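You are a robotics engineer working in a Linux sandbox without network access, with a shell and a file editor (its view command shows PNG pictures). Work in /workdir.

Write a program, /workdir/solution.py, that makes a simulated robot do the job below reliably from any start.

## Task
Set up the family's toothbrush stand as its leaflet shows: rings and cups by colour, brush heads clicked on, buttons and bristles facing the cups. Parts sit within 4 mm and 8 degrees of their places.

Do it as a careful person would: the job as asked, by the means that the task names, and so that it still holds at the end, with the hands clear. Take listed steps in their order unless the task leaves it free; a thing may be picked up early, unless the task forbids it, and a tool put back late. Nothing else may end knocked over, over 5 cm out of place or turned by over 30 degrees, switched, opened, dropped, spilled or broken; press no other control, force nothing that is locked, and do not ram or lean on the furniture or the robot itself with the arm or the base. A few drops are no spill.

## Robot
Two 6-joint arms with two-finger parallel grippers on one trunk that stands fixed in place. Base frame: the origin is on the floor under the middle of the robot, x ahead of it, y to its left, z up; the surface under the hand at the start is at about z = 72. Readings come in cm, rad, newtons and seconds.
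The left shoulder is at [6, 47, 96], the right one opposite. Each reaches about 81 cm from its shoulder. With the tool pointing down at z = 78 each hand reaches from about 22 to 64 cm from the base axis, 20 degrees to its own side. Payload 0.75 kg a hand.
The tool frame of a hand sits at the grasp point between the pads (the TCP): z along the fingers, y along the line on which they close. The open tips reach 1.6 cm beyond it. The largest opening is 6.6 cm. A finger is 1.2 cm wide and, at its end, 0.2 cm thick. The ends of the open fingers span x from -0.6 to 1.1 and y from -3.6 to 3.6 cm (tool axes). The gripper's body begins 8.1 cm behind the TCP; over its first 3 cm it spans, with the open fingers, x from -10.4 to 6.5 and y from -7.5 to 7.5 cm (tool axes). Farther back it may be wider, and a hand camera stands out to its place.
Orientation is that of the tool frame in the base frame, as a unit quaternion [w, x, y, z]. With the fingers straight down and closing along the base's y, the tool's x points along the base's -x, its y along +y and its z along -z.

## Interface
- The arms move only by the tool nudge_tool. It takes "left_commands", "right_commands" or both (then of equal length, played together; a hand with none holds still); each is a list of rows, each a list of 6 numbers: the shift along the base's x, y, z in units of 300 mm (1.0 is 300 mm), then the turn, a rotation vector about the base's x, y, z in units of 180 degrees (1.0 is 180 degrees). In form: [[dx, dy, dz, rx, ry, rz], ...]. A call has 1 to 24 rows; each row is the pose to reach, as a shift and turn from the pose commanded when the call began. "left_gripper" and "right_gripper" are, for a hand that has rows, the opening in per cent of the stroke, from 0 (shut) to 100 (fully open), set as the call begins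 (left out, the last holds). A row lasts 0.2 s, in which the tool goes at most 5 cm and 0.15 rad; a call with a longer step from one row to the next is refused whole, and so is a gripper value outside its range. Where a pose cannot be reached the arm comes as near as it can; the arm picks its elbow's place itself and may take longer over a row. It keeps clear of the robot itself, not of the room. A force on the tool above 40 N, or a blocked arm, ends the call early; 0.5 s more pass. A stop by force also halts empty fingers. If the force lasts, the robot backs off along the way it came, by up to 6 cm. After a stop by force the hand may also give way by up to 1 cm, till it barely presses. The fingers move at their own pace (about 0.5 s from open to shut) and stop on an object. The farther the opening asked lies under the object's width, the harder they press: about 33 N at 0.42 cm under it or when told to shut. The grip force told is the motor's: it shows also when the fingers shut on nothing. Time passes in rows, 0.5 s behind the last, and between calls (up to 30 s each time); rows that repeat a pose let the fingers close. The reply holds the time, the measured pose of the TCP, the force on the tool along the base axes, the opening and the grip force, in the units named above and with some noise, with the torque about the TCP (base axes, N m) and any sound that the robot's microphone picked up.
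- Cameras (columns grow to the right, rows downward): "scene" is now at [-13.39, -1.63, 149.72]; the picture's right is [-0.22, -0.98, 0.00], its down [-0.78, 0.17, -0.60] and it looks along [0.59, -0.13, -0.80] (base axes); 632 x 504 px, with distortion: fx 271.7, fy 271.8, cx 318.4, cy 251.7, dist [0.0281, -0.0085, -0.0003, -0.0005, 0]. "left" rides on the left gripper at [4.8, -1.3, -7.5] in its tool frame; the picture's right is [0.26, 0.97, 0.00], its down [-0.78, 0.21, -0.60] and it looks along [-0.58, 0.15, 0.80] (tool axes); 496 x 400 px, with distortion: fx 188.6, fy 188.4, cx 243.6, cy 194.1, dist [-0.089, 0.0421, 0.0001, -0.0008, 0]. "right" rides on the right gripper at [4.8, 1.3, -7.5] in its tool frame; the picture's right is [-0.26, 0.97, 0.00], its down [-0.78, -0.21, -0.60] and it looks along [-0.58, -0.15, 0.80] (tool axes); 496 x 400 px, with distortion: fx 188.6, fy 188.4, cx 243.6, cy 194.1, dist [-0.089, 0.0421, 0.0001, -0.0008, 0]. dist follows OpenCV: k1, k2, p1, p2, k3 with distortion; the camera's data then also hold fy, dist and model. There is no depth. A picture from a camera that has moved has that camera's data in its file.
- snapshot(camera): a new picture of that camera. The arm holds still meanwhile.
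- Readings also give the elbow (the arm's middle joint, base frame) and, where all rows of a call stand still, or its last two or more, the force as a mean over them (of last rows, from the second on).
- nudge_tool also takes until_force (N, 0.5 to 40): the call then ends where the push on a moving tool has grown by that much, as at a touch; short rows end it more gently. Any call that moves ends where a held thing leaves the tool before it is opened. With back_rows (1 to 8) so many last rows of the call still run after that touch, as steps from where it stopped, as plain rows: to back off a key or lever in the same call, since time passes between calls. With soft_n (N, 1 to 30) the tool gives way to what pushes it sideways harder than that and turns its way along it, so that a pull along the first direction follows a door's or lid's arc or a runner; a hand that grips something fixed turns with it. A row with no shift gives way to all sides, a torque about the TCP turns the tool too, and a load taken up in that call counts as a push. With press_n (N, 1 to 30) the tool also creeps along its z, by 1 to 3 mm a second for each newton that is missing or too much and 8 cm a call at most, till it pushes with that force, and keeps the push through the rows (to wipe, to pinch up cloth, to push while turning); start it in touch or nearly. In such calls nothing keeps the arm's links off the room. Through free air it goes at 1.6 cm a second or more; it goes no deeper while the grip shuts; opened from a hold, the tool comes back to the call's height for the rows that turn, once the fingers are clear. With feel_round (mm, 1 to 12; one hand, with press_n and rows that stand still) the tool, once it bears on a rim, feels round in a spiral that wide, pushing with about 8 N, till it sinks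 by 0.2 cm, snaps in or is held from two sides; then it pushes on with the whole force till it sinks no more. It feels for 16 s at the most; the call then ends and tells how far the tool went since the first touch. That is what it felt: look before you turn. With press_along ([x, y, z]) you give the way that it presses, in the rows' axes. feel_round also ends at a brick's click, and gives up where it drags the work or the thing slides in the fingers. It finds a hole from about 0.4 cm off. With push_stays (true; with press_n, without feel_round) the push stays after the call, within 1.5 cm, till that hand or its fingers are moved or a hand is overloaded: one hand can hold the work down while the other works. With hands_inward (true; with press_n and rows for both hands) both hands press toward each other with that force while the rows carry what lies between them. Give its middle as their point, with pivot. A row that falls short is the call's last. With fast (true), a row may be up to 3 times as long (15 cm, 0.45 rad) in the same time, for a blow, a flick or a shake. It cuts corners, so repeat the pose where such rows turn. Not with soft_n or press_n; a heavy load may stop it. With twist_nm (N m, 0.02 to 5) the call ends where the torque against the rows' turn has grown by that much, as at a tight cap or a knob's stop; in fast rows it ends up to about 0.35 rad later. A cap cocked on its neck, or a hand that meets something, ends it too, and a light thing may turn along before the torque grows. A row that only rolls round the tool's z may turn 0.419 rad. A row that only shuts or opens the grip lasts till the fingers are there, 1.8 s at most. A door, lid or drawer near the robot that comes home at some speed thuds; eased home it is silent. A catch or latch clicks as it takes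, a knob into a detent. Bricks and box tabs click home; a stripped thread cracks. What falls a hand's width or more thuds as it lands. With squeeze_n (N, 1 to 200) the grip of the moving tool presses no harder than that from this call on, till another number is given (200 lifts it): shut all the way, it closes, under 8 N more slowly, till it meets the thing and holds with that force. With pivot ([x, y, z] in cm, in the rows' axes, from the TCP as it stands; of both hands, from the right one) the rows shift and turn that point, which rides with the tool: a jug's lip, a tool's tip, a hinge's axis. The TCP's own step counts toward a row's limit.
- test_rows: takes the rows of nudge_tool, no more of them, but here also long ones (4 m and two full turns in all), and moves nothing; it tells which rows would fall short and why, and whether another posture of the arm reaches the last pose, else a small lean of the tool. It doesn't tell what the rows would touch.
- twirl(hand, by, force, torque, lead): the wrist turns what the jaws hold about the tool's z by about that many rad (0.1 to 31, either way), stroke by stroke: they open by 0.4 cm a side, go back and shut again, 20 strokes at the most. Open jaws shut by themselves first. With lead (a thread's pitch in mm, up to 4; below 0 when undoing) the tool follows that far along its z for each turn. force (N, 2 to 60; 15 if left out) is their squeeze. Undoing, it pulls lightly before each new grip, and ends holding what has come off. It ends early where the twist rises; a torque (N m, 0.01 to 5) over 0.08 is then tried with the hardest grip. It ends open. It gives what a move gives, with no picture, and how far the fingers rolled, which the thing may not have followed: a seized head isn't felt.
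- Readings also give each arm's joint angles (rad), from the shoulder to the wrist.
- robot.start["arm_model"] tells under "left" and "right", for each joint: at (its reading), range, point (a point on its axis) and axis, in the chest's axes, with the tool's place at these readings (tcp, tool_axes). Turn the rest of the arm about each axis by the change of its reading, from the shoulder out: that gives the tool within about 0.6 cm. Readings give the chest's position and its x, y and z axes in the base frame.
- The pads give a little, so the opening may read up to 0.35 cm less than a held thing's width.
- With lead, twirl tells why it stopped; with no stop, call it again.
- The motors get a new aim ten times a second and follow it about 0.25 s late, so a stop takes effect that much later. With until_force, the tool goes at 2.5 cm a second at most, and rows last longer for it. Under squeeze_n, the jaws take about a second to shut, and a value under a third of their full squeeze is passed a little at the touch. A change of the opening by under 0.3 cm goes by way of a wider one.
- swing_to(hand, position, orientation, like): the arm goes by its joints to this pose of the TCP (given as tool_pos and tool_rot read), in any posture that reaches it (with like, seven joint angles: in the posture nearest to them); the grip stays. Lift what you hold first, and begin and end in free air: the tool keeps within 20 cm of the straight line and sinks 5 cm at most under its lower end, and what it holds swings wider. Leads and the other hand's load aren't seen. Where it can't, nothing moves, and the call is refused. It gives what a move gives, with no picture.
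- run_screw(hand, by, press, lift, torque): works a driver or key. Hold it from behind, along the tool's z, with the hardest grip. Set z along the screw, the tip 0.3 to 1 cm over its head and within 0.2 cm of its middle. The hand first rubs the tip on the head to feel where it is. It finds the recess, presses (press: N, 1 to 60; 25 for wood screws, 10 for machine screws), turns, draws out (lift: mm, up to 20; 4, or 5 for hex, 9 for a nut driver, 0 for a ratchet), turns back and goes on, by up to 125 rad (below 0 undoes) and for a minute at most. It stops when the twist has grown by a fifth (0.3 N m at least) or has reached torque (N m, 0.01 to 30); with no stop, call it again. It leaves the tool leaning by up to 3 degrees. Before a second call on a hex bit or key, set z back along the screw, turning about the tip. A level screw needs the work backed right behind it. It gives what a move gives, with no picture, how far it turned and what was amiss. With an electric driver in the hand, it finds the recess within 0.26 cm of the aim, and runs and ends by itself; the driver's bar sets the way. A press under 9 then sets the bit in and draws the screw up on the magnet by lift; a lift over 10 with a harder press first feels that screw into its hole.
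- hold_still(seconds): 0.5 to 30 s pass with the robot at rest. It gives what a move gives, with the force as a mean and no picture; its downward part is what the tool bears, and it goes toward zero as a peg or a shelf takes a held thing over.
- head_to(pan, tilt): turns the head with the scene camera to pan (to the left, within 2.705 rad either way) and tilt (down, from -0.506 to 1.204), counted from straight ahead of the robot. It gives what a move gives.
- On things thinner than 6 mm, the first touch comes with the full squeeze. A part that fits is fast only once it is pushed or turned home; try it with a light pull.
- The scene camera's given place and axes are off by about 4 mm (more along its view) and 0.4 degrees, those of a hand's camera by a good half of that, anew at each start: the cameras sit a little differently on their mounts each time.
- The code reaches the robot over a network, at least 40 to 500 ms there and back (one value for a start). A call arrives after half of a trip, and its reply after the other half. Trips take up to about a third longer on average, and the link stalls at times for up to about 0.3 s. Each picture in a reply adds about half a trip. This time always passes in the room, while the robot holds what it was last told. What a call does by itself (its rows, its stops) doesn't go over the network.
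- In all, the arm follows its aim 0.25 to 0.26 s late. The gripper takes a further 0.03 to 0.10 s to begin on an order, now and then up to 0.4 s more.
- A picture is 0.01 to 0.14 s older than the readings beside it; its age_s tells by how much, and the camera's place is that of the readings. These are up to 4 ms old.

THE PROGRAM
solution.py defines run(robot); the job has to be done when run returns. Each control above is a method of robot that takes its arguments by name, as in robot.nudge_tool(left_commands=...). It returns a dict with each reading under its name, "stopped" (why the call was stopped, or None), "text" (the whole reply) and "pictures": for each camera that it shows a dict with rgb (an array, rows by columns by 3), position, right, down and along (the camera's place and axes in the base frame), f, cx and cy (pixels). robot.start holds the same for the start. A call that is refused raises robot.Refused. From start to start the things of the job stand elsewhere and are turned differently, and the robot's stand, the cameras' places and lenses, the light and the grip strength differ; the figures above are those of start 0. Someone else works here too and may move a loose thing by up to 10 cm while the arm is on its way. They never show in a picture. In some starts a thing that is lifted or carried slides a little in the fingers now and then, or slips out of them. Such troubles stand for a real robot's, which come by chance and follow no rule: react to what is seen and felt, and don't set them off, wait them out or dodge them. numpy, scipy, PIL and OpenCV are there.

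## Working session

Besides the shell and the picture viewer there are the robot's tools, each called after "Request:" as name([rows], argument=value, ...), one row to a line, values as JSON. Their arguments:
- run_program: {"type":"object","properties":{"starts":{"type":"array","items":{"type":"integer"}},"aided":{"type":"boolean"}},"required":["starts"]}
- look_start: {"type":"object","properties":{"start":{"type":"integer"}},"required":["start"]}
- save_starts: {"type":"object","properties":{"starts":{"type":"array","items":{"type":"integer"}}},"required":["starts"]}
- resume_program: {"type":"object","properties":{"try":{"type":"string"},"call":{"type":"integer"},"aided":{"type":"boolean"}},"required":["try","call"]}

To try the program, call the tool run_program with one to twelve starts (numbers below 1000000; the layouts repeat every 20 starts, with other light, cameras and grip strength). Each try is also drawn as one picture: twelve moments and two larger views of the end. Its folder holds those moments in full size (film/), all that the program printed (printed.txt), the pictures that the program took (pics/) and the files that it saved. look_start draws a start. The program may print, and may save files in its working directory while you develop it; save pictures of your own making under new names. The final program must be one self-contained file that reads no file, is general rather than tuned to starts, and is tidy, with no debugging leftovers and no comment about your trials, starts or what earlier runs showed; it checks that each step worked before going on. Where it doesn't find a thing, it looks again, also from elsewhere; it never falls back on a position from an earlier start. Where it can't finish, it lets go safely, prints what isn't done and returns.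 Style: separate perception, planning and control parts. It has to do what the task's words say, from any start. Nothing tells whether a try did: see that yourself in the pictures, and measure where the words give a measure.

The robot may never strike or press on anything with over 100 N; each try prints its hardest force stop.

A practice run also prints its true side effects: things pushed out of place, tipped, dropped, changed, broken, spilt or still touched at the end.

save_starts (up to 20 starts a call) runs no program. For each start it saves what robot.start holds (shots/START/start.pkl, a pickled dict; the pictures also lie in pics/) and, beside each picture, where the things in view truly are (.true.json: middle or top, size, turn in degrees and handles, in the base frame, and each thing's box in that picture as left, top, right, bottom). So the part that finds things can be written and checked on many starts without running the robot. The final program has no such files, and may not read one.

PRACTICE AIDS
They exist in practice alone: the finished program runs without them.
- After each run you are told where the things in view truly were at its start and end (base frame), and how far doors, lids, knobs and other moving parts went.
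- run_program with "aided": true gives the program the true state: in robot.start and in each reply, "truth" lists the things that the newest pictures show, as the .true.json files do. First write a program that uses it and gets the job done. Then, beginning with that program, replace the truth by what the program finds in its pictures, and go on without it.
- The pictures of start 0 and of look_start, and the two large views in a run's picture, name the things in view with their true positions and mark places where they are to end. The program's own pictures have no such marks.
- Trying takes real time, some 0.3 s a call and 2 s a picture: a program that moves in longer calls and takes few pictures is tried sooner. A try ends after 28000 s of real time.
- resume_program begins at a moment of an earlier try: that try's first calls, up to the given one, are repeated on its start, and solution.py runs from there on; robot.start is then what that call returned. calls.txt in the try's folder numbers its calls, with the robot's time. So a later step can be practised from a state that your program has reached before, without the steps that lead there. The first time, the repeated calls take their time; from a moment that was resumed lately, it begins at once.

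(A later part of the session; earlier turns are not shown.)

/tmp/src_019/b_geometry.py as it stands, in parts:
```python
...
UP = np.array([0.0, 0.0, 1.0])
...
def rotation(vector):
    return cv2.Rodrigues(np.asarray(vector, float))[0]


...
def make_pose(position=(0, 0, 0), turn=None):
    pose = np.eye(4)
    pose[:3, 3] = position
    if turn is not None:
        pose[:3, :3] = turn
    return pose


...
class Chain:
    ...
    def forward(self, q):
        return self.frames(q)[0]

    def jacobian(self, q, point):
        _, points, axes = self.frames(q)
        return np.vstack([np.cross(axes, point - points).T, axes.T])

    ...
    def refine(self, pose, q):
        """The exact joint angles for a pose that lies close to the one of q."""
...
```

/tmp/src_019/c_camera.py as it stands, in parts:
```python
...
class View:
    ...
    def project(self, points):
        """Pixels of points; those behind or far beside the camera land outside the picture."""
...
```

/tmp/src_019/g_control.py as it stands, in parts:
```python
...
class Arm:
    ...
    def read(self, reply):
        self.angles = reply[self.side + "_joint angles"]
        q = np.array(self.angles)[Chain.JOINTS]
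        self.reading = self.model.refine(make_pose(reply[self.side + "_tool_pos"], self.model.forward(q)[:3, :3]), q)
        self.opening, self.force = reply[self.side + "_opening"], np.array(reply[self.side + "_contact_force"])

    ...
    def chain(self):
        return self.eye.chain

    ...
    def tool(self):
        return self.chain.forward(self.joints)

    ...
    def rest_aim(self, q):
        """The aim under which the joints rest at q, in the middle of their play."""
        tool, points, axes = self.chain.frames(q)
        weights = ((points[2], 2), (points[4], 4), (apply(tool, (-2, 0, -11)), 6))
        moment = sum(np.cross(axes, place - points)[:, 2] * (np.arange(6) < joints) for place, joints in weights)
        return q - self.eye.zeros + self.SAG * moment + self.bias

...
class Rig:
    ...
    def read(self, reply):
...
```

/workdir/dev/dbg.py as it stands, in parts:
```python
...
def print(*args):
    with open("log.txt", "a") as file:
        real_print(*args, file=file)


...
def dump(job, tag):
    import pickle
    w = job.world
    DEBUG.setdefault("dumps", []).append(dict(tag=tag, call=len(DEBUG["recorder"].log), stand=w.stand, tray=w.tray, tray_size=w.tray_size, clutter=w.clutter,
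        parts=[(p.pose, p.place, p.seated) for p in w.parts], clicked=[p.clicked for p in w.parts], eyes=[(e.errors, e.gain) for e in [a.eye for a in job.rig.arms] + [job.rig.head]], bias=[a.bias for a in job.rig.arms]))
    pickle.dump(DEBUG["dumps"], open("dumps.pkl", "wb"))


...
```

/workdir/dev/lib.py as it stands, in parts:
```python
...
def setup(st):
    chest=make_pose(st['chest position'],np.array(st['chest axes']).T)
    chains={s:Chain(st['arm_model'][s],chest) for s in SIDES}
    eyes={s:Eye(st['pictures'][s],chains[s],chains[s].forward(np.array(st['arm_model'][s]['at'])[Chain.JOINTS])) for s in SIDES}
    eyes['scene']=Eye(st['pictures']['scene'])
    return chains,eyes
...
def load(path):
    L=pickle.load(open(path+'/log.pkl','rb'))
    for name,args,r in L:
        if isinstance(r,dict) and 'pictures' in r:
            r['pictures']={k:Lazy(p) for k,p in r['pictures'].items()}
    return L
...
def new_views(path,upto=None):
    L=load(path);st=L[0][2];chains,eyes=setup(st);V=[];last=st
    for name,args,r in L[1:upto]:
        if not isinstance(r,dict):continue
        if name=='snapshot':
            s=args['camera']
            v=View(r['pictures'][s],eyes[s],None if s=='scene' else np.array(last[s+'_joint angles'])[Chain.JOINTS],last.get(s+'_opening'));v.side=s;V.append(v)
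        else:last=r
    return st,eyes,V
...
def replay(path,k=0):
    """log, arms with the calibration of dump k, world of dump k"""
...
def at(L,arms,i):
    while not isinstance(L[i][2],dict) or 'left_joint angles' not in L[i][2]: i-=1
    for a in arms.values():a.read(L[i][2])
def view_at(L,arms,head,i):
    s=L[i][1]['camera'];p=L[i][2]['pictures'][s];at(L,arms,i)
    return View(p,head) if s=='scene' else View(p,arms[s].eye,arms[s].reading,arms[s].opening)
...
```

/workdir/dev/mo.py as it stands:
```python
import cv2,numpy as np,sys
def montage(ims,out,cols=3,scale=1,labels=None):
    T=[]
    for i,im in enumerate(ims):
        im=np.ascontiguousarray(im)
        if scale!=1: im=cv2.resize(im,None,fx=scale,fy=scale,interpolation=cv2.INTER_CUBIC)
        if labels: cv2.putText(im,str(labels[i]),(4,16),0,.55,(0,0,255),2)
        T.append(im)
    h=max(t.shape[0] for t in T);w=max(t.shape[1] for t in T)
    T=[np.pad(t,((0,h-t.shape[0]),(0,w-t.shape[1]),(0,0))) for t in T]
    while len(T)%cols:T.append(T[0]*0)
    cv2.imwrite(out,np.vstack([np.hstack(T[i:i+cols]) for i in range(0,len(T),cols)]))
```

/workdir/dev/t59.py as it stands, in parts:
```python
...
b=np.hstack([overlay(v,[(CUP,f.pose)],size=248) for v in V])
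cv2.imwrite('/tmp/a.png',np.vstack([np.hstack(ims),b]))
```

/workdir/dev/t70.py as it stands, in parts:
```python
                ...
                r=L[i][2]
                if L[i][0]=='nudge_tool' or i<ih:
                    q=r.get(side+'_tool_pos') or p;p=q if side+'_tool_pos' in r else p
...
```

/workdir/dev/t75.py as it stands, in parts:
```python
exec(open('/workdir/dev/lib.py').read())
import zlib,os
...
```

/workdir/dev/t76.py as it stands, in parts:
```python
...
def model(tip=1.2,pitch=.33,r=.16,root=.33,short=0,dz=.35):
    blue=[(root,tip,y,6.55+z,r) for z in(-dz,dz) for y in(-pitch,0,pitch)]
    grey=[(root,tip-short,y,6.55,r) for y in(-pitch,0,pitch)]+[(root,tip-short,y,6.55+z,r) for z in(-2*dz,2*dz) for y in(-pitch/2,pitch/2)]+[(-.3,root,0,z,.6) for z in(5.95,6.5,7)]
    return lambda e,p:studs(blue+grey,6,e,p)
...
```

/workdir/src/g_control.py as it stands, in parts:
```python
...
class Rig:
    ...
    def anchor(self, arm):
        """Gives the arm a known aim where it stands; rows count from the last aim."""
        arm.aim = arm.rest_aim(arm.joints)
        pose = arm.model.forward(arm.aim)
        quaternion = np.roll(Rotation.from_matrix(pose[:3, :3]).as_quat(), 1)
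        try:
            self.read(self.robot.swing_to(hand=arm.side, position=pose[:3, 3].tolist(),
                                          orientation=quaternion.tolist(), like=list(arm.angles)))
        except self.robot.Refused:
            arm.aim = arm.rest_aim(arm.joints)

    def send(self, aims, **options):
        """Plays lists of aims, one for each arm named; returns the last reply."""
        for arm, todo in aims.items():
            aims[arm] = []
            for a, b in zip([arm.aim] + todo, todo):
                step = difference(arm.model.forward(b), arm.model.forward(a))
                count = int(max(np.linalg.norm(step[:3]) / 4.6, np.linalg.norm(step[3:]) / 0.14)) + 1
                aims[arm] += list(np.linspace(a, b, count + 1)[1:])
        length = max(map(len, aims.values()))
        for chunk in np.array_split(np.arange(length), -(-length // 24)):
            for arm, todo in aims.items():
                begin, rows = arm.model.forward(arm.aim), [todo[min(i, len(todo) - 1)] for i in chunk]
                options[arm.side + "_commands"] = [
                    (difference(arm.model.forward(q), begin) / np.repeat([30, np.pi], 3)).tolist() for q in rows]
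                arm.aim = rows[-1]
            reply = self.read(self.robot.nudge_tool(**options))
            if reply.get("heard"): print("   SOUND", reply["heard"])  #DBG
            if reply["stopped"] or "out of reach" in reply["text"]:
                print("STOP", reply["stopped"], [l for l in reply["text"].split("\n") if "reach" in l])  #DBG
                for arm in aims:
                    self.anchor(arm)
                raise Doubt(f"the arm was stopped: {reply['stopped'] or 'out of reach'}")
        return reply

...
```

```bash
cd /workdir; export OMP_NUM_THREADS=1 OPENBLAS_NUM_THREADS=1; cat > dev/t81.py <<'E'
exec(open('/workdir/dev/lib.py').read())
out=[]
for path in sorted(glob.glob('/workdir/runs/019_start*')):
    L,arms,head,w=replay(path,0)
    aim={};seq=[]
    for i,(name,args,r) in enumerate(L):
        if not isinstance(r,dict) or i==0: continue
        if name=='snapshot':continue
        before={s:(a.reading.copy(),aim.get(s)) for s,a in arms.items()}
        for a in arms.values():a.read(r)
        if name=='swing_to':
            s=args['hand'];q=args['orientation']
            aim[s]=arms[s].model.refine(make_pose(args['position'],Rotation.from_quat(np.roll(q,-1)).as_matrix()),arms[s].reading)
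        if name=='nudge_tool':
            for s,a in arms.items():
                rows=args.get(s+'_commands')
                if not rows: continue
                P=a.model.forward(aim[s]);qs=[]
                rows=np.array(rows)*np.repeat([30,np.pi],3)
                pure=np.abs(rows[:,3:]).max()<2e-4 and np.abs(rows[:,:3]).max()>1e-3
                q=aim[s]
                for row in (rows if pure else rows[-4:]):
                    T=make_pose(P[:3,3]+row[:3],rotation(row[3:])@P[:3,:3]);q=a.model.refine(T,q if pure else a.reading);qs.append(q)
                aim[s]=q
                out.append(dict(run=path[-7:],i=i,side=s,pure=pure,n=len(rows),q0=before[s][0],a0=before[s][1],q1=a.reading.copy(),qs=np.array(qs),t=r['t'],f=a.force,
                   sag=a.rest_aim(a.joints)-a.reading-a.bias,J=a.chain.jacobian(a.joints,a.tool[:3,3]-UP*6)[:3]))
pickle.dump(out,open('/tmp/moves.pkl','wb'));print(len(out),sum(o['pure'] for o in out))
E
time python3 dev/t81.py
cat > dev/t82.py <<'E'
import pickle,numpy as np,sys
np.set_printoptions(precision=1,suppress=True,linewidth=170,floatmode='fixed')
M=pickle.load(open('/tmp/moves.pkl','rb'))
for m in M:
    if m['run'].endswith(sys.argv[1]) and int(sys.argv[2])<=m['i']<=int(sys.argv[3]):
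        print(m['i'],'P' if m['pure'] else 't',m['n'],'da',(m['qs'][-1]-m['a0'])*1000,'dq',(m['q1']-m['q0'])*1000,'gap',(m['qs'][-1]-m['q1']-m['sag'])*1000)
E
python3 dev/t82.py _start4 199 216
```

```text
7059 640
199 P 2 da [ 1.8  0.1  3.1  2.4 -3.4 -1.7] dq [-0.2 -1.4  3.2  6.4 -5.8 -5.2] gap [ 0.8 -8.8  0.9  4.0  3.3 -5.0]
200 P 2 da [ 3.2 10.1 -4.6  4.2 -6.0 -3.0] dq [ 0.5  1.3 -4.0 -3.6 -2.7  6.7] gap [  3.4  -0.0   0.2  11.8  -0.0 -14.8]
201 P 2 da [  5.5  14.1  -0.5  12.5 -13.4 -11.1] dq [  3.0   0.7   2.9  24.0 -16.2 -27.3] gap [ 5.9 13.4 -3.2  0.4  2.7  1.4]
202 P 4 da [  4.8  28.2  12.3  49.9 -32.6 -53.2] dq [  6.2  21.4  -1.2  44.2 -28.9 -41.0] gap [  4.4  20.3  10.3   6.1  -1.1 -10.8]
203 P 2 da [ -0.0   7.8   0.5  11.7  -5.9 -13.0] dq [ -0.1   1.7   0.0  13.7  -4.8 -13.7] gap [  4.6  26.4  10.7   4.2  -2.2 -10.1]
204 t 7 da [ -5.3 -52.0 -12.5 -23.9  14.5  34.8] dq [  0.5 -11.6 -10.0 -21.2  13.5  30.8] gap [ -1.2 -14.0   8.3   1.4  -1.1  -6.1]
205 t 7 da [-13.0 -13.5  12.0 -28.8  42.4  18.9] dq [-12.0 -21.5  26.0 -30.1  39.0  15.4] gap [-2.3 -6.3 -5.8  2.6  2.2 -2.6]
208 P 2 da [ 3.6  8.7 -6.3  0.4 -3.9  1.7] dq [-0.2  0.3 -3.8 -7.5  5.6  7.5] gap [ 1.5  2.2 -8.2 10.5 -7.2 -8.4]
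209 P 2 da [  4.6  19.1 -14.0   3.1  -6.5  -0.9] dq [ -0.0  10.4 -15.5  -1.4  -4.1   2.6] gap [  6.1  11.1  -6.6  15.1  -9.6 -11.9]
210 P 2 da [  7.8  12.0   7.5  19.3 -19.0 -17.2] dq [  7.5   8.9  -0.4  23.1 -20.8 -16.7] gap [  6.5  14.2   1.2  11.3  -7.8 -12.4]
211 P 4 da [  2.7  19.5  19.2  52.1 -29.3 -56.7] dq [  3.0  10.3  12.0  56.3 -31.4 -54.8] gap [  6.2  23.4   8.3   7.2  -5.8 -14.3]
212 P 2 da [ -0.0   7.8   0.3  12.3  -5.7 -13.6] dq [ -0.1   2.4  -1.2  12.8  -4.3 -11.7] gap [  6.3  28.9   9.9   6.7  -7.1 -16.2]
213 t 6 da [ -7.9 -54.3 -14.3 -29.5  20.8  43.8] dq [  0.2 -16.3  -6.3 -11.8   9.1  16.5] gap [ -1.9  -9.2   2.1 -11.1   4.6  11.1]
214 t 9 da [-11.8  -5.4 -14.2 -85.5  65.5  71.9] dq [-11.9  -6.6 -13.0 -99.6  70.6  83.0] gap [-1.8 -8.0  0.9  2.9 -0.3  0.1]
real	2m25.535s
user	2m19.862s
sys	0m1.752s
```

```bash
cd /workdir; cat > dev/t83.py <<'E'
import pickle,numpy as np,sys
np.set_printoptions(precision=1,suppress=True,linewidth=170,floatmode='fixed')
M=pickle.load(open('/tmp/moves.pkl','rb'))
PLAY=np.array([4.3, 11.5, 8.3, 2.3, 1.9, 3.7]) / 1000
G=[M[i-1:i+4] for i in range(1,len(M)-4) if [(m['pure'],m['n']) for m in M[i:i+4]]==[(True,2)]*3+[(True,4)]]
print(len(G))
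# gaps while sliding
for j in range(3):
    for sg in (1,-1):
        g=np.array([(m['qs'][-1]-m['q1']-m['sag'])[j] for s in G for m in s[1:4] if sg*(m['q1']-m['q0'])[j]>0.003])*1000
        if len(g):print('joint',j+1,sg,len(g),np.percentile(g,[10,50,90]))
g=np.array([(s[0]['qs'][-1]-s[0]['q1']-s[0]['sag']) for s in G])*1000;print('start gap mean',g.mean(0),'sd',g.std(0))
for name in ('naive','model','edge'):
    for k in (1,2,3):
        E=[]
        for s in G:
            m,p=s[k],s[k-1];da=m['qs'][-1]-m['a0'];gap=m['a0']-m['q0']-m['sag']
            hi,lo=np.maximum(PLAY,gap),np.minimum(-PLAY,gap)
            if name=='edge' and k>1:
                d=p['q1']-p['q0'];up=(d>0.0025);dn=d<-0.0025
                hi=np.where(up,gap,np.where(dn,gap+2*PLAY,hi));lo=hi-np.where(up|dn,2*PLAY,hi-lo)
            dq=da if name=='naive' else gap+da-np.clip(gap+da,lo,hi)
            if name!='naive':dq[3:]=da[3:]
            E.append(m['J']@(m['q1']-m['q0']-dq)*10)
        E=np.array(E);print(name,k,'mean',E.mean(0),'sd',E.std(0),'lat rms %.2f'%np.sqrt((E[:,:2]**2).sum(1).mean()))
E
python3 dev/t83.py
```

```text
141
joint 1 1 115 [2.8 5.1 6.8]
joint 2 1 261 [ 8.7 12.2 16.1]
joint 2 -1 2 [-2.1  2.5  7.1]
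joint 3 1 66 [ 0.7  6.0 12.6]
joint 3 -1 180 [-16.8  -8.9  -1.0]
start gap mean [ 0.2 -2.6 -0.9 -0.0  0.4  0.0] sd [1.7 5.2 5.6 6.5 4.4 7.1]
naive 1 mean [1.0 0.3 4.9] sd [1.3 1.7 2.5] lat rms 2.39
naive 2 mean [1.2 0.1 3.0] sd [1.3 1.2 2.7] lat rms 2.12
naive 3 mean [ 0.9 -0.1  1.2] sd [1.2 1.0 1.9] lat rms 1.85
model 1 mean [-0.3  0.0 -0.3] sd [1.1 1.0 1.6] lat rms 1.54
model 2 mean [ 0.1 -0.1  0.3] sd [1.0 0.9 1.4] lat rms 1.37
model 3 mean [ 0.1 -0.0 -0.2] sd [1.0 0.8 1.4] lat rms 1.32
edge 1 mean [-0.3  0.0 -0.3] sd [1.1 1.0 1.6] lat rms 1.54
edge 2 mean [0.1 0.0 0.3] sd [1.0 1.0 1.7] lat rms 1.41
edge 3 mean [ 0.2 -0.1  0.1] sd [1.1 0.9 1.5] lat rms 1.38
```

```bash
cd /workdir; sed -n 338,376p runs/019_start8/log.txt | grep -v "goal fit" | cut -c1-125; echo; sed -n 266,298p runs/019_start19/log.txt | grep -v "goal fit" | cut -c1-125
```

```text
head 0 left final 2.0 h-31 t35 h-20 t35 1320.8 650
   seen 0.47 n 61 [-0.01 -0.   -0.  ] lean 0.1 1337.4 660
   at grasp [ 0.5  0.7 -0. ]
   gripped 1.22 1.38 [ 0.4  1.2 -0.3] 663
   held 0.59 n 36 spread 0.13 [-0.19  0.09  0.47] [ 0.6 -2.  -0.4] 1.21
   held 0.64 n 36 spread 0.13 [-0.01  0.04  0.07] [-0.2  0.5  0.1] 1.21
   held 0.64 n 85 spread 0.04 [-0.02  0.03  0.04] [-0.4 -1.   0.3] 1.21
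   hover aside 0.21 above -0.13 lean 1.0 turn 0.1 1369.9 675
   glide 0.75 [ 0.2 -0.3  3.7] [ 0.7 -0.8  0.7]
   glide 0.5 [ 1.1 -0.   6. ] [1.2 0.2 2.1]
   glide 0.25 [2.1 0.7 2.4] [0.6 0.1 2.1]
   glide 0 [ 1.4  0.4 -5.3] [ 0.5 -0.7  3.4]
   down [ 3.7 -1.2  4.6] [ 0.3 -0.4  1.9] 1379.2 680
   held 0.62 n 84 spread 0.04 [-0.02 -0.    0.11] [ 0.1 -0.9 -0.1] 1.21
   hover aside 0.31 above -0.11 lean 0.9 turn 0.0 1383.9 684
   held 0.59 n 85 spread 0.05 [-0.03  0.02  0.12] [-0.2 -0.8  0.1] 1.21
   hover aside 0.15 above -0.03 lean 0.9 turn 0.0 1387.1 687
   glide 0.75 [0.5 1.4 2.9] [ 4.3 -1.8  0.2]
   glide 0.5 [ 0.3 -0.6  5.9] [ 1.8 -0.4  2.4]
   glide 0.25 [ 0.1 -0.4  3. ] [ 0.4 -0.2  1.6]
   glide 0 [ 1.  -1.1 -6.8] [-1.   0.7  2.3]
   down [ 2.7 -1.9  2.4] [-0.8 -0.5  2.6] 1395.8 692
   press 4 [-0.3 -0.4 -0. ] [ 2.8 -2.6  8.9] [-0. -0.  1.  4. -0. -1.] False
   press 8 [-0.3 -0.3 -0.2] [-1.5 -0.3 12.1] [-1. -2.  5.  4. -6. -1.] False
   press 12 [-0.8 -0.5 -0.1] [-0.5  0.8 16.1] [-0. -1.  0.  7.  2.  1.] False
   press 15 [-0.8  0.3 -0.3] [ 0.7 -0.5 18.3] [ 0. -0. -0.  0.  4.  2.] False
   press 18 [-2.2  1.1 -2.4] [ 0.1 -0.2 17.7] [-0. -1.  5.  2.  5.  6.] False
   press 22 [-21.5  10.6 -51.8] [-0.9  0.8  1.6] [ 1. 51. 43.  4. 28.  7.] False
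   seat handle 0.51 mark 0.85 n 371 fronts 2 aside 0.35 above -0.08 lean 0.8 turn 0.9 1435.7 714
   seat blue ring 0.60 mark 0.00 n 225 fronts 2 aside 0.04 above -0.08 lean 1.6 turn 0.0 1435.7 714
   seat head 0.30 mark 0.03 n 236 fronts 2 aside 0.48 above -1.10 lean 7.9 turn 0.3 1435.7 714
Setback: the head isn't seen in its place.
   at 1435.7 714

   seat green ring 0.59 mark 0.00 n 265 fronts 2 aside 0.09 above 0.02 lean 0.7 turn 0.0 1445.3 639
   seat head 0.59 mark 0.88 n 248 fronts 2 aside 0.03 above 0.06 lean 0.8 turn 0.0 1445.3 639
   study 0.58 mark 0.87 views 2 [ 0.1  -0.05  0.03] yaw 140.0 -> 150.1 1470.3 645
head 0 left final 0.5 h-100 t25 h-70 t25 1470.3 645
   seen 0.48 n 64 [-0.06  0.02  0.02] lean 0.2 1492.5 656
   at grasp [-1.2  1.2 -0.4]
   gripped 1.26 1.38 [-0.1  1.1 -0.1] 659
   held 0.67 n 33 spread 0.13 [-0.14  0.05  0.16] [ 1.  -3.5 -0.4] 1.26
   held 0.79 n 33 spread 0.13 [0.   0.05 0.01] [-0.3  0.5  0.1] 1.26
   held 0.58 n 67 spread 0.05 [ 0.01 -0.   -0.02] [-0.1 -0.8  0. ] 1.26
   hover aside 0.27 above -0.33 lean 0.8 turn 0.0 1527.1 670
   glide 0.75 [-1.7  0.1  1. ] [-3.2  1.4 -0.5]
   glide 0.5 [ 1.2 -0.3  4. ] [-8.3  2.4 -0.5]
   glide 0.25 [3.6 0.  5.5] [0.6 0.2 1.4]
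   glide 0 [ 1.5  1.5 -5.9] [ 0.1 -0.6  3.3]
   down [ 3.3 -0.2  3.1] [-0.2  0.   3.7] 1537.2 675
   press 4 [-0.7  1.1 -0.2] [-2.9  1.1  6.6] [-0. -0. -0. -3.  6. -0.] False
   press 8 [ 0.4  0.2 -0.6] [ 4.1 -2.1 12. ] [-0. -2.  6. -0. -9.  3.] False
   press 12 [-1.1  0.4 -0.7] [ 2.1 -0.3 16. ] [ 0. -2.  6. -1. -2.  4.] False
   press 15 [-0.8  0.7 -0.8] [-1.3 -1.1 17.4] [ 0. -1.  3. -3.  0.  5.] False
   press 18 [-1.2  0.9 -0.9] [-1.   1.3 18.8] [ 0. -2.  6. -3. -1.  2.] False
   press 22 [ -7.6   6.1 -19.7] [ 2.8 -0.8 13.9] [  0.  19.  23. -15.   2.   2.] False
   SOUND thud
   seat handle 0.54 mark 0.88 n 387 fronts 2 aside 0.12 above -0.10 lean 0.8 turn -4.0 1586.1 698
   seat blue ring 0.67 mark 0.00 n 184 fronts 2 aside 0.03 above -0.05 lean 0.6 turn 0.0 1586.1 698
   seat head 0.21 mark 0.07 n 256 fronts 2 aside 0.49 above 0.03 lean 4.4 turn 0.4 1586.1 698
Setback: the head isn't seen in its place.
   at 1586.1 698
```

```bash
cd /workdir; export OMP_NUM_THREADS=1 OPENBLAS_NUM_THREADS=1; cat dev/tr.py; cat > dev/t84.py <<'E'
exec(open('/workdir/dev/lib.py').read())
path=sys.argv[1];L,arms,head,w=replay(path,0);a=arms[sys.argv[2]]
for i in range(int(sys.argv[3]),int(sys.argv[4])):
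    name,args,r=L[i]
    if not isinstance(r,dict) or name!='snapshot':continue
    at(L,arms,i);T=r.get('truth') or []
    if isinstance(T,dict):T=T['things']
    near=[t for t in T if np.linalg.norm(np.array(t['centre'])[:2]-a.tool[:2,3])<4]
    print(i,args['camera'],a.tool[:3,3].round(2),[(t['name'][-6:],t['centre'],t['size'],t['yaw']) for t in near if 'ring' not in t['name']])
E
python3 dev/t84.py runs/019_start8 left 655 700; python3 dev/t84.py runs/019_start19 left 650 680
```

```text
# tr.py RUN name i0 i1 : truth of things whose name contains `name`, printed when it changes
import pickle,sys,numpy as np
L=pickle.load(open(sys.argv[1]+'/log.pkl','rb'));name=sys.argv[2];last={}
near=[float(x) for x in sys.argv[5].split(',')] if len(sys.argv)>5 else None
for i in range(int(sys.argv[3]),min(int(sys.argv[4]),len(L))):
    r=L[i][2]
    if not isinstance(r,dict) or not r.get('truth'):continue
    T=r['truth'];T=T['things'] if isinstance(T,dict) and 'things' in T else T
    s=[(t['name'][-6:],t['centre'],t['yaw'],t['tilt']) for t in T if any(n in t['name'] for n in name.split(',')) and (not near or np.hypot(t['centre'][0]-near[0],t['centre'][1]-near[1])<near[2])]
    if s and s!=last:
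        print(i,L[i][0][:5],'t%.0f'%r.get('t',0),' '.join('%s %s y%.0f t%.0f'%x for x in s),*(['L%.2f R%.2f'%(r['left_opening'],r['right_opening'])] if 'left_opening' in r else []),r.get('heard') or '');last=s
658 left [41.5  -3.37 79.47] []
659 scene [41.5  -3.37 79.47] []
664 left [43.76 -4.96 77.93] []
669 left [62.49 18.38 93.31] [('handle', [62.1, 18.4, 80.7], [2.6, 2.6, 14.4], -84.0)]
673 left [61.96 18.12 91.65] [('handle', [62.1, 18.4, 80.7], [2.6, 2.6, 14.4], -84.0)]
674 right [61.96 18.12 91.65] [('handle', [62.1, 18.4, 80.7], [2.6, 2.6, 14.4], -84.0)]
682 left [62.21 18.33 91.74] [('handle', [62.1, 18.4, 80.7], [2.6, 2.6, 14.4], -84.0)]
683 right [62.21 18.33 91.74] [('handle', [62.1, 18.4, 80.7], [2.6, 2.6, 14.4], -84.0)]
685 left [62.04 18.27 91.97] [('handle', [62.1, 18.4, 80.7], [2.6, 2.6, 14.4], -84.0)]
686 right [62.04 18.27 91.97] [('handle', [62.1, 18.4, 80.7], [2.6, 2.6, 14.4], -84.0)]
654 left [38.81 18.69 79.4 ] [('h head', [38.3, 16.6, 76.7], [1.4, 1.8, 7.6], -120.0)]
655 scene [38.81 18.69 79.4 ] [('h head', [38.3, 16.6, 76.7], [1.4, 1.8, 7.6], -120.0)]
660 left [38.19 16.61 78.16] [('h head', [38.3, 16.6, 80.0], [1.4, 1.8, 7.6], -123.0)]
664 left [56.81 19.28 92.47] [('handle', [57.1, 18.4, 80.7], [2.6, 2.6, 14.4], -90.0), ('h head', [56.6, 18.9, 94.6], [1.4, 1.8, 7.6], -93.0)]
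668 left [56.49 19.15 91.02] [('handle', [57.1, 18.4, 80.7], [2.6, 2.6, 14.4], -90.0), ('h head', [56.3, 18.8, 93.1], [1.4, 1.8, 7.6], -93.0)]
669 right [56.49 19.15 91.02] [('handle', [57.1, 18.4, 80.7], [2.6, 2.6, 14.4], -90.0), ('h head', [56.3, 18.8, 93.1], [1.4, 1.8, 7.6], -93.0)]
```

```bash
cd /workdir; export OMP_NUM_THREADS=1 OPENBLAS_NUM_THREADS=1; cat > dev/t85.py <<'E'
exec(open('/workdir/dev/lib.py').read())
ims=[]
for path,calls,side in (('runs/019_start19',(668,669),'left'),('runs/019_start8',(685,686),'left')):
    L,arms,head,w=replay(path,0);a=arms[side]
    for i in calls:
        v=view_at(L,arms,head,i)
        c=v.project(a.tool[:3,3]-UP*1)
        k=4.5;M=np.array([[k,0,200-k*c[0]],[0,k,250-k*c[1]]])
        ims.append(cv2.warpAffine(v.rgb[...,::-1].copy(),M,(400,500),flags=cv2.INTER_CUBIC)[::-1,::-1])
cv2.imwrite('/tmp/a.png',np.hstack(ims))
E
python3 dev/t85.py; for s in 0 2 4 5 8 11 14 19; do awk '/^head .* final/{h=$3" "$8" "$9} /^(handle|cup|blue|pink|green|yellow|orange)/{h=""} /^   down/{if(h)d=$0} /press/{if(d){p=$2" "$NF}} /seat handle/{if(d){print "'$s'",h,substr(d,9,22),p;d=""}}' runs/019_start$s/log.txt; done
```

```text
0 left h-30 t35 [ 1.9 -2.6  1.1] [-0.9 15 True
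0 right h60 t42 [0.9 1.5 0.5] [-0.6 -0 15 True
0 left h-70 t35 [ 0.8 -0.7  0.2] [-0.2 12 True
0 right h-30 t50 [ 1.7  0.6 -0. ] [-1.8 12 True
2 left h-20 t35 [ 5.  -4.5  0.5] [-2.7 12 True
2 right h70 t42 [0.  3.6 2.1] [-4.9 -2 15 True
2 left h-70 t35 [-0.  -1.9  1.5] [ 3.9 12 True
2 right h-20 t42 [ 3.8  1.2 -0.3] [-4.1 12 True
4 left h-30 t35 [ 0.6 -1.2  0.1] [-4.6 15 True
4 right h60 t42 [3.  1.7 0.1] [-1.1 -1 15 True
4 left h-20 t35 [ 3.8 -2.9  1.3] [ 1.4 15 True
4 right h60 t25 [1.  1.  0.2] [-0.6 -1 15 True
5 right h50 t50 [1.  3.2 0.8] [-2.9 -1 12 True
5 right h-10 t42 [ 3.2  0.5 -0.1] [1.1  15 True
5 left h-20 t50 [-0.2  1.   0.7] [-2.  12 True
5 right h-10 t25 [ 3.9  1.8 -0. ] [1.6  12 True
8 left h-20 t42 [ 2.2 -1.7  1.4] [-2.5 12 True
8 left h-40 t50 [ 2.4 -2.6  0.6] [ 3.1 12 True
8 left h-20 t35 [ 2.7 -1.9  2.4] [-0.8 22 False
8 left h10 t42 [ 0.1 -3.4 -1.4] [ 2.6 22 False
11 left h1 t35 [ 1.1 -0.8 -0. ] [-0.9 15 True
11 left h-29 t35 [ 1.6 -0.7 -0.9] [ 0.1 15 True
11 left h-99 t25 [ 1.1 -2.   0.7] [1.2  15 True
11 left h-9 t50 [ 0.8 -0.2  1.4] [-4.8 12 True
14 left h-20 t35 [ 3.  -3.1  0.1] [ 1.9 12 True
14 left h-60 t42 [ 2.8 -1.1  1.8] [ 1.1 15 True
14 left h-30 t15 [ 1.1 -1.8  0.2] [-5.9 12 True
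14 right h-10 t58 [0.5 2.3 1. ] [ 0.9  2 15 True
19 left h-20 t35 [ 2.9 -3.3 -0.3] [-0.4 15 True
19 left h-60 t42 [ 1.7 -1.4  0.4] [ 5.5 12 True
19 left h-70 t25 [ 3.3 -0.2  3.1] [-0.2 22 False
19 left h-80 t35 [ 1.9 -2.3  4.3] [ 0.8 18 True
```

View /tmp/a.png

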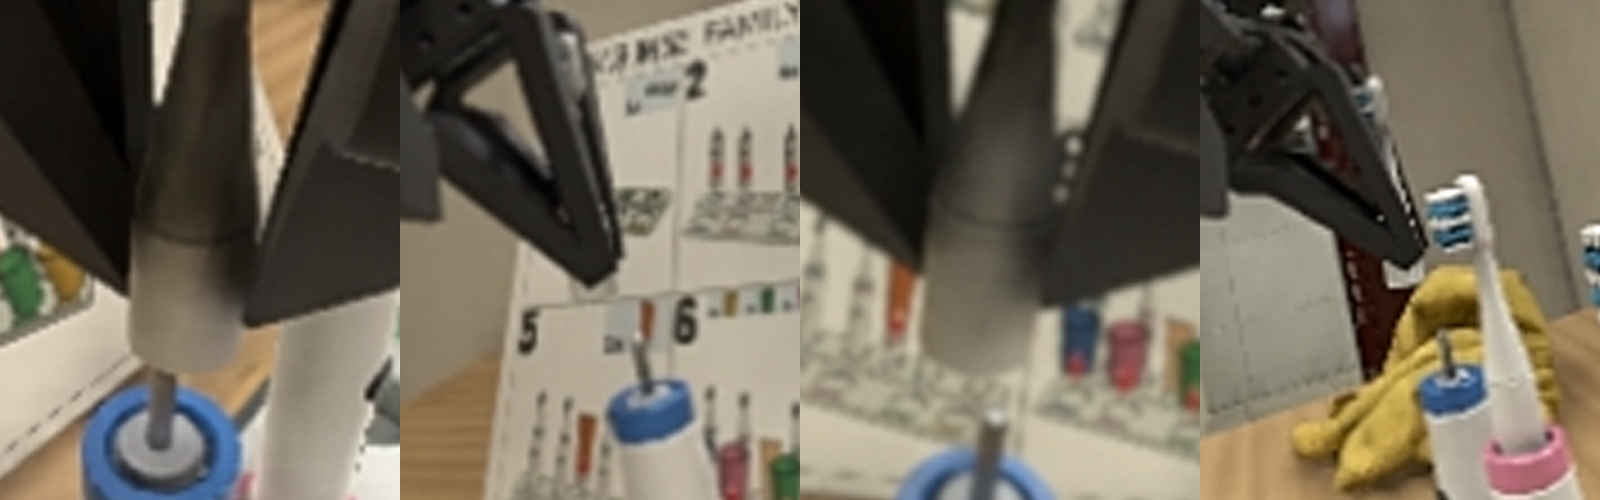

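```bash
cd /workdir; export OMP_NUM_THREADS=1 OPENBLAS_NUM_THREADS=1; sed -n 150,205p runs/019_start19/log.txt | grep -v "goal fit" | cut -c1-110 | awk 'NR<=20 || NR>34'; python3 dev/tr.py runs/019_start19 "yellow name,yellow ring" 395 530 | cut -c1-90 | head -20
```

```text
   seat blue ring 0.66 mark 0.00 n 280 fronts 2 aside 0.06 above -0.05 lean 0.2 turn 0.0 926.9 407
yellow ring 3 left final 3.1 h-180 t4 h-40 t50 926.9 407
   seen 0.72 n 81 [-0.19  0.06 -0.  ] lean 6.6 947.8 416
   at grasp [ 0.5 -0.7  0.9]
   gripped 2.29 2.32 [0.1 0.3 0.6] 420
   held 0.66 n 47 spread 0.13 [ 0.1   0.06 -0.15] [ 0.1 -0.1 -0.2] 2.29
   held 0.69 n 46 spread 0.12 [ 0.01  0.01 -0.01] [ 0.   0.3 -0. ] 2.29
   held 0.55 n 70 spread 0.04 [ 0.21  0.07 -0.18] [-0.1  8.3  0.2] 2.29
   hover aside 0.33 above 0.05 lean 8.0 turn 0.0 993.7 434
   held 0.68 n 72 spread 0.03 [-0.13 -0.08  0.06] [-0.1 -8.   0.1] 2.29
   hover aside 0.10 above 0.02 lean 7.7 turn 0.0 999.6 437
   held 0.48 n 78 spread 0.04 [-0.16  0.05  0.34] [-0.   0.1  0. ] 2.29
   hover aside 0.50 above 0.24 lean 0.7 turn 0.0 1005.2 440
   held 0.48 n 74 spread 0.04 [-0.03  0.01  0.03] [ 0.  -0.1 -0. ] 2.29
   hover aside 0.07 above -0.33 lean 0.2 turn 0.0 1009.1 443
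   again [ 1.2 -1.3  9.6] [-3.4  3.2  1.4]
   held 0.50 n 77 spread 0.04 [ 0.05 -0.02 -0.05] [-0.1  0.2  0.1] 2.29
   hover aside 0.11 above -0.14 lean 0.1 turn 0.0 1022.6 450
   down [ 1.2 -1.6  5.2] [-4.7  5.1  1.7] 1032.2 453
   held 0.49 n 76 spread 0.04 [ 0.01 -0.   -0.06] [ 0.1 -0.5 -0.1] 2.29
   held 0.68 n 46 spread 0.12 [-0.03  0.01  0.06] [ 0.  -0.1 -0.1] 2.29
   held 0.60 n 73 spread 0.03 [ 0.09 -0.04 -0.09] [-0.1  0.9  0.1] 2.29
   hover aside 0.24 above -0.42 lean 1.0 turn 0.0 1119.6 495
   held 0.56 n 74 spread 0.04 [0.01 0.   0.01] [-0.1  0.   0.2] 2.29
   hover aside 0.09 above -0.03 lean 0.2 turn 0.0 1123.7 498
   down [ 0.4 -1.1  5. ] [-1.1  0.7  2.2] 1133.8 501
   held 0.54 n 73 spread 0.04 [-0.02 -0.   -0.02] [ 0.  -1.2 -0.1] 2.29
   hover aside 0.12 above 0.25 lean 1.6 turn 0.0 1139.0 505
   down [ 2.  -0.2  5.2] [-5.1  6.8  2.1] 1148.7 508
395 nudge t903 e ring [27.5, 7.2, 73.1] y115 t41 L4.10 R6.62 
420 nudge t962 e ring [27.6, 7.0, 76.3] y115 t42 L2.29 R6.62 
421 snaps t0 e ring [27.6, 7.1, 76.3] y115 t41 
422 nudge t967 e ring [27.4, 7.1, 88.2] y115 t41 L2.29 R6.62 
423 nudge t971 e ring [38.1, 0.8, 87.8] y163 t48 L2.29 R6.62 
424 nudge t974 e ring [48.3, -4.0, 88.9] y-139 t33 L2.29 R6.62 
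425 nudge t979 e ring [57.4, -6.8, 91.2] y-98 t1 L2.29 R6.62 
426 nudge t981 e ring [57.3, -6.7, 90.3] y-98 t1 L2.29 R6.62 
427 nudge t983 e ring [57.1, -6.5, 89.8] y-98 t1 L2.29 R6.62 
429 nudge t986 e ring [57.2, -6.5, 89.4] y-98 t1 L2.29 R6.62 
430 nudge t992 e ring [57.2, -6.5, 89.5] y-98 t1 L2.29 R6.62 
434 nudge t1000 e ring [56.8, -6.3, 89.3] y-98 t8 L2.29 R6.62 
435 snaps t0 e ring [56.8, -6.3, 89.4] y-98 t8 
437 nudge t1005 e ring [56.9, -6.4, 89.8] y-98 t1 L2.29 R6.62 
438 snaps t0 e ring [56.9, -6.4, 89.7] y-98 t1 
440 nudge t1009 e ring [56.4, -6.0, 89.1] y-98 t1 L2.29 R6.62 
443 nudge t1014 e ring [56.5, -6.1, 87.8] y-98 t1 L2.29 R6.62 
444 nudge t1016 e ring [56.6, -6.1, 87.0] y-99 t1 L2.29 R6.62 
445 nudge t1018 e ring [56.7, -6.2, 87.1] y-99 t1 L2.29 R6.62 
446 nudge t1021 e ring [56.7, -6.2, 89.2] y-98 t1 L2.29 R6.62 
```

```bash
cd /workdir; export OMP_NUM_THREADS=1 OPENBLAS_NUM_THREADS=1; cat dev/rec.py; cat > dev/t86.py <<'E'
import pickle,sys,numpy as np
L=pickle.load(open(sys.argv[1]+'/log.pkl','rb'))
t=0;move=0;gaps=[];pics=0;n=0
for i,(name,args,r) in enumerate(L[1:],1):
    if name=='snapshot':pics+=1;n+=1;continue
    if not isinstance(r,dict):continue
    rows=len(args.get('left_commands') or args.get('right_commands') or [])
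    d=rows*.2+.5;move+=d;gaps.append((r['t']-t-d,i,n));t=r['t'];n=0
g=np.array(gaps)
print('total',t,'move',move,'pics',pics,'calls',len(g),'gap',g[:,0].sum())
for lo,hi in((0,1),(1,3),(3,6),(6,12),(12,100)):
    m=(g[:,0]>=lo)&(g[:,0]<hi);print(lo,hi,m.sum(),g[m,0].sum().round())
E
python3 dev/t86.py runs/019_start0;python3 dev/t86.py runs/019_start2; ls -la --time-style=full-iso runs/019_start*/log.pkl runs/019_start0/*.txt| awk '{print $7,$9}'
```

```text
class Recorder:
    def __init__(self, robot):
        self.robot, self.start, self.Refused, self.log = robot, robot.start, robot.Refused, [("start", {}, self.strip(robot.start))]

    def strip(self, reply):
        return {k: ({c: {**p, "rgb": cv2.imencode(".png", p["rgb"], [cv2.IMWRITE_PNG_COMPRESSION, 1])[1]} for c, p in v.items()} if k == "pictures" else v) for k, v in reply.items()}

    def __getattr__(self, name):
        def call(**args):
            try:
                reply = getattr(self.robot, name)(**args)
            except self.Refused as error:
                self.log.append((name, args, str(error)))
                raise
            self.log.append((name, args, self.strip(reply)))
            return reply
        return call


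real_run = run


def run(robot):
    import pickle, traceback
    recorder = Recorder(robot)
    DEBUG["recorder"] = recorder
    try:
        real_run(recorder)
    except Exception:
        print(traceback.format_exc())
    pickle.dump(recorder.log, open("log.pkl", "wb"))
total 2367.2 move 1721.3000000000031 pics 348 calls 809 gap 645.8999999999999
0 1 634 226.0
1 3 157 218.0
3 6 8 38.0
6 12 5 39.0
12 100 5 125.0
total 1913.5 move 1486.7000000000032 pics 302 calls 689 gap 426.79999999999995
0 1 614 198.0
1 3 59 84.0
3 6 7 30.0
6 12 7 54.0
12 100 2 61.0
00:00:00.000000000 runs/019_start0/calls.txt
07:19:49.352597329 runs/019_start0/log.pkl
07:19:49.076597320 runs/019_start0/log.txt
05:54:16.736420437 runs/019_start0/printed.txt
07:44:48.972649013 runs/019_start11/log.pkl
06:59:22.560555049 runs/019_start14/log.pkl
07:19:55.420597539 runs/019_start19/log.pkl
07:01:51.080560168 runs/019_start2/log.pkl
07:33:31.044625649 runs/019_start4/log.pkl
07:21:02.088599836 runs/019_start5/log.pkl
07:19:33.588596786 runs/019_start8/log.pkl
```

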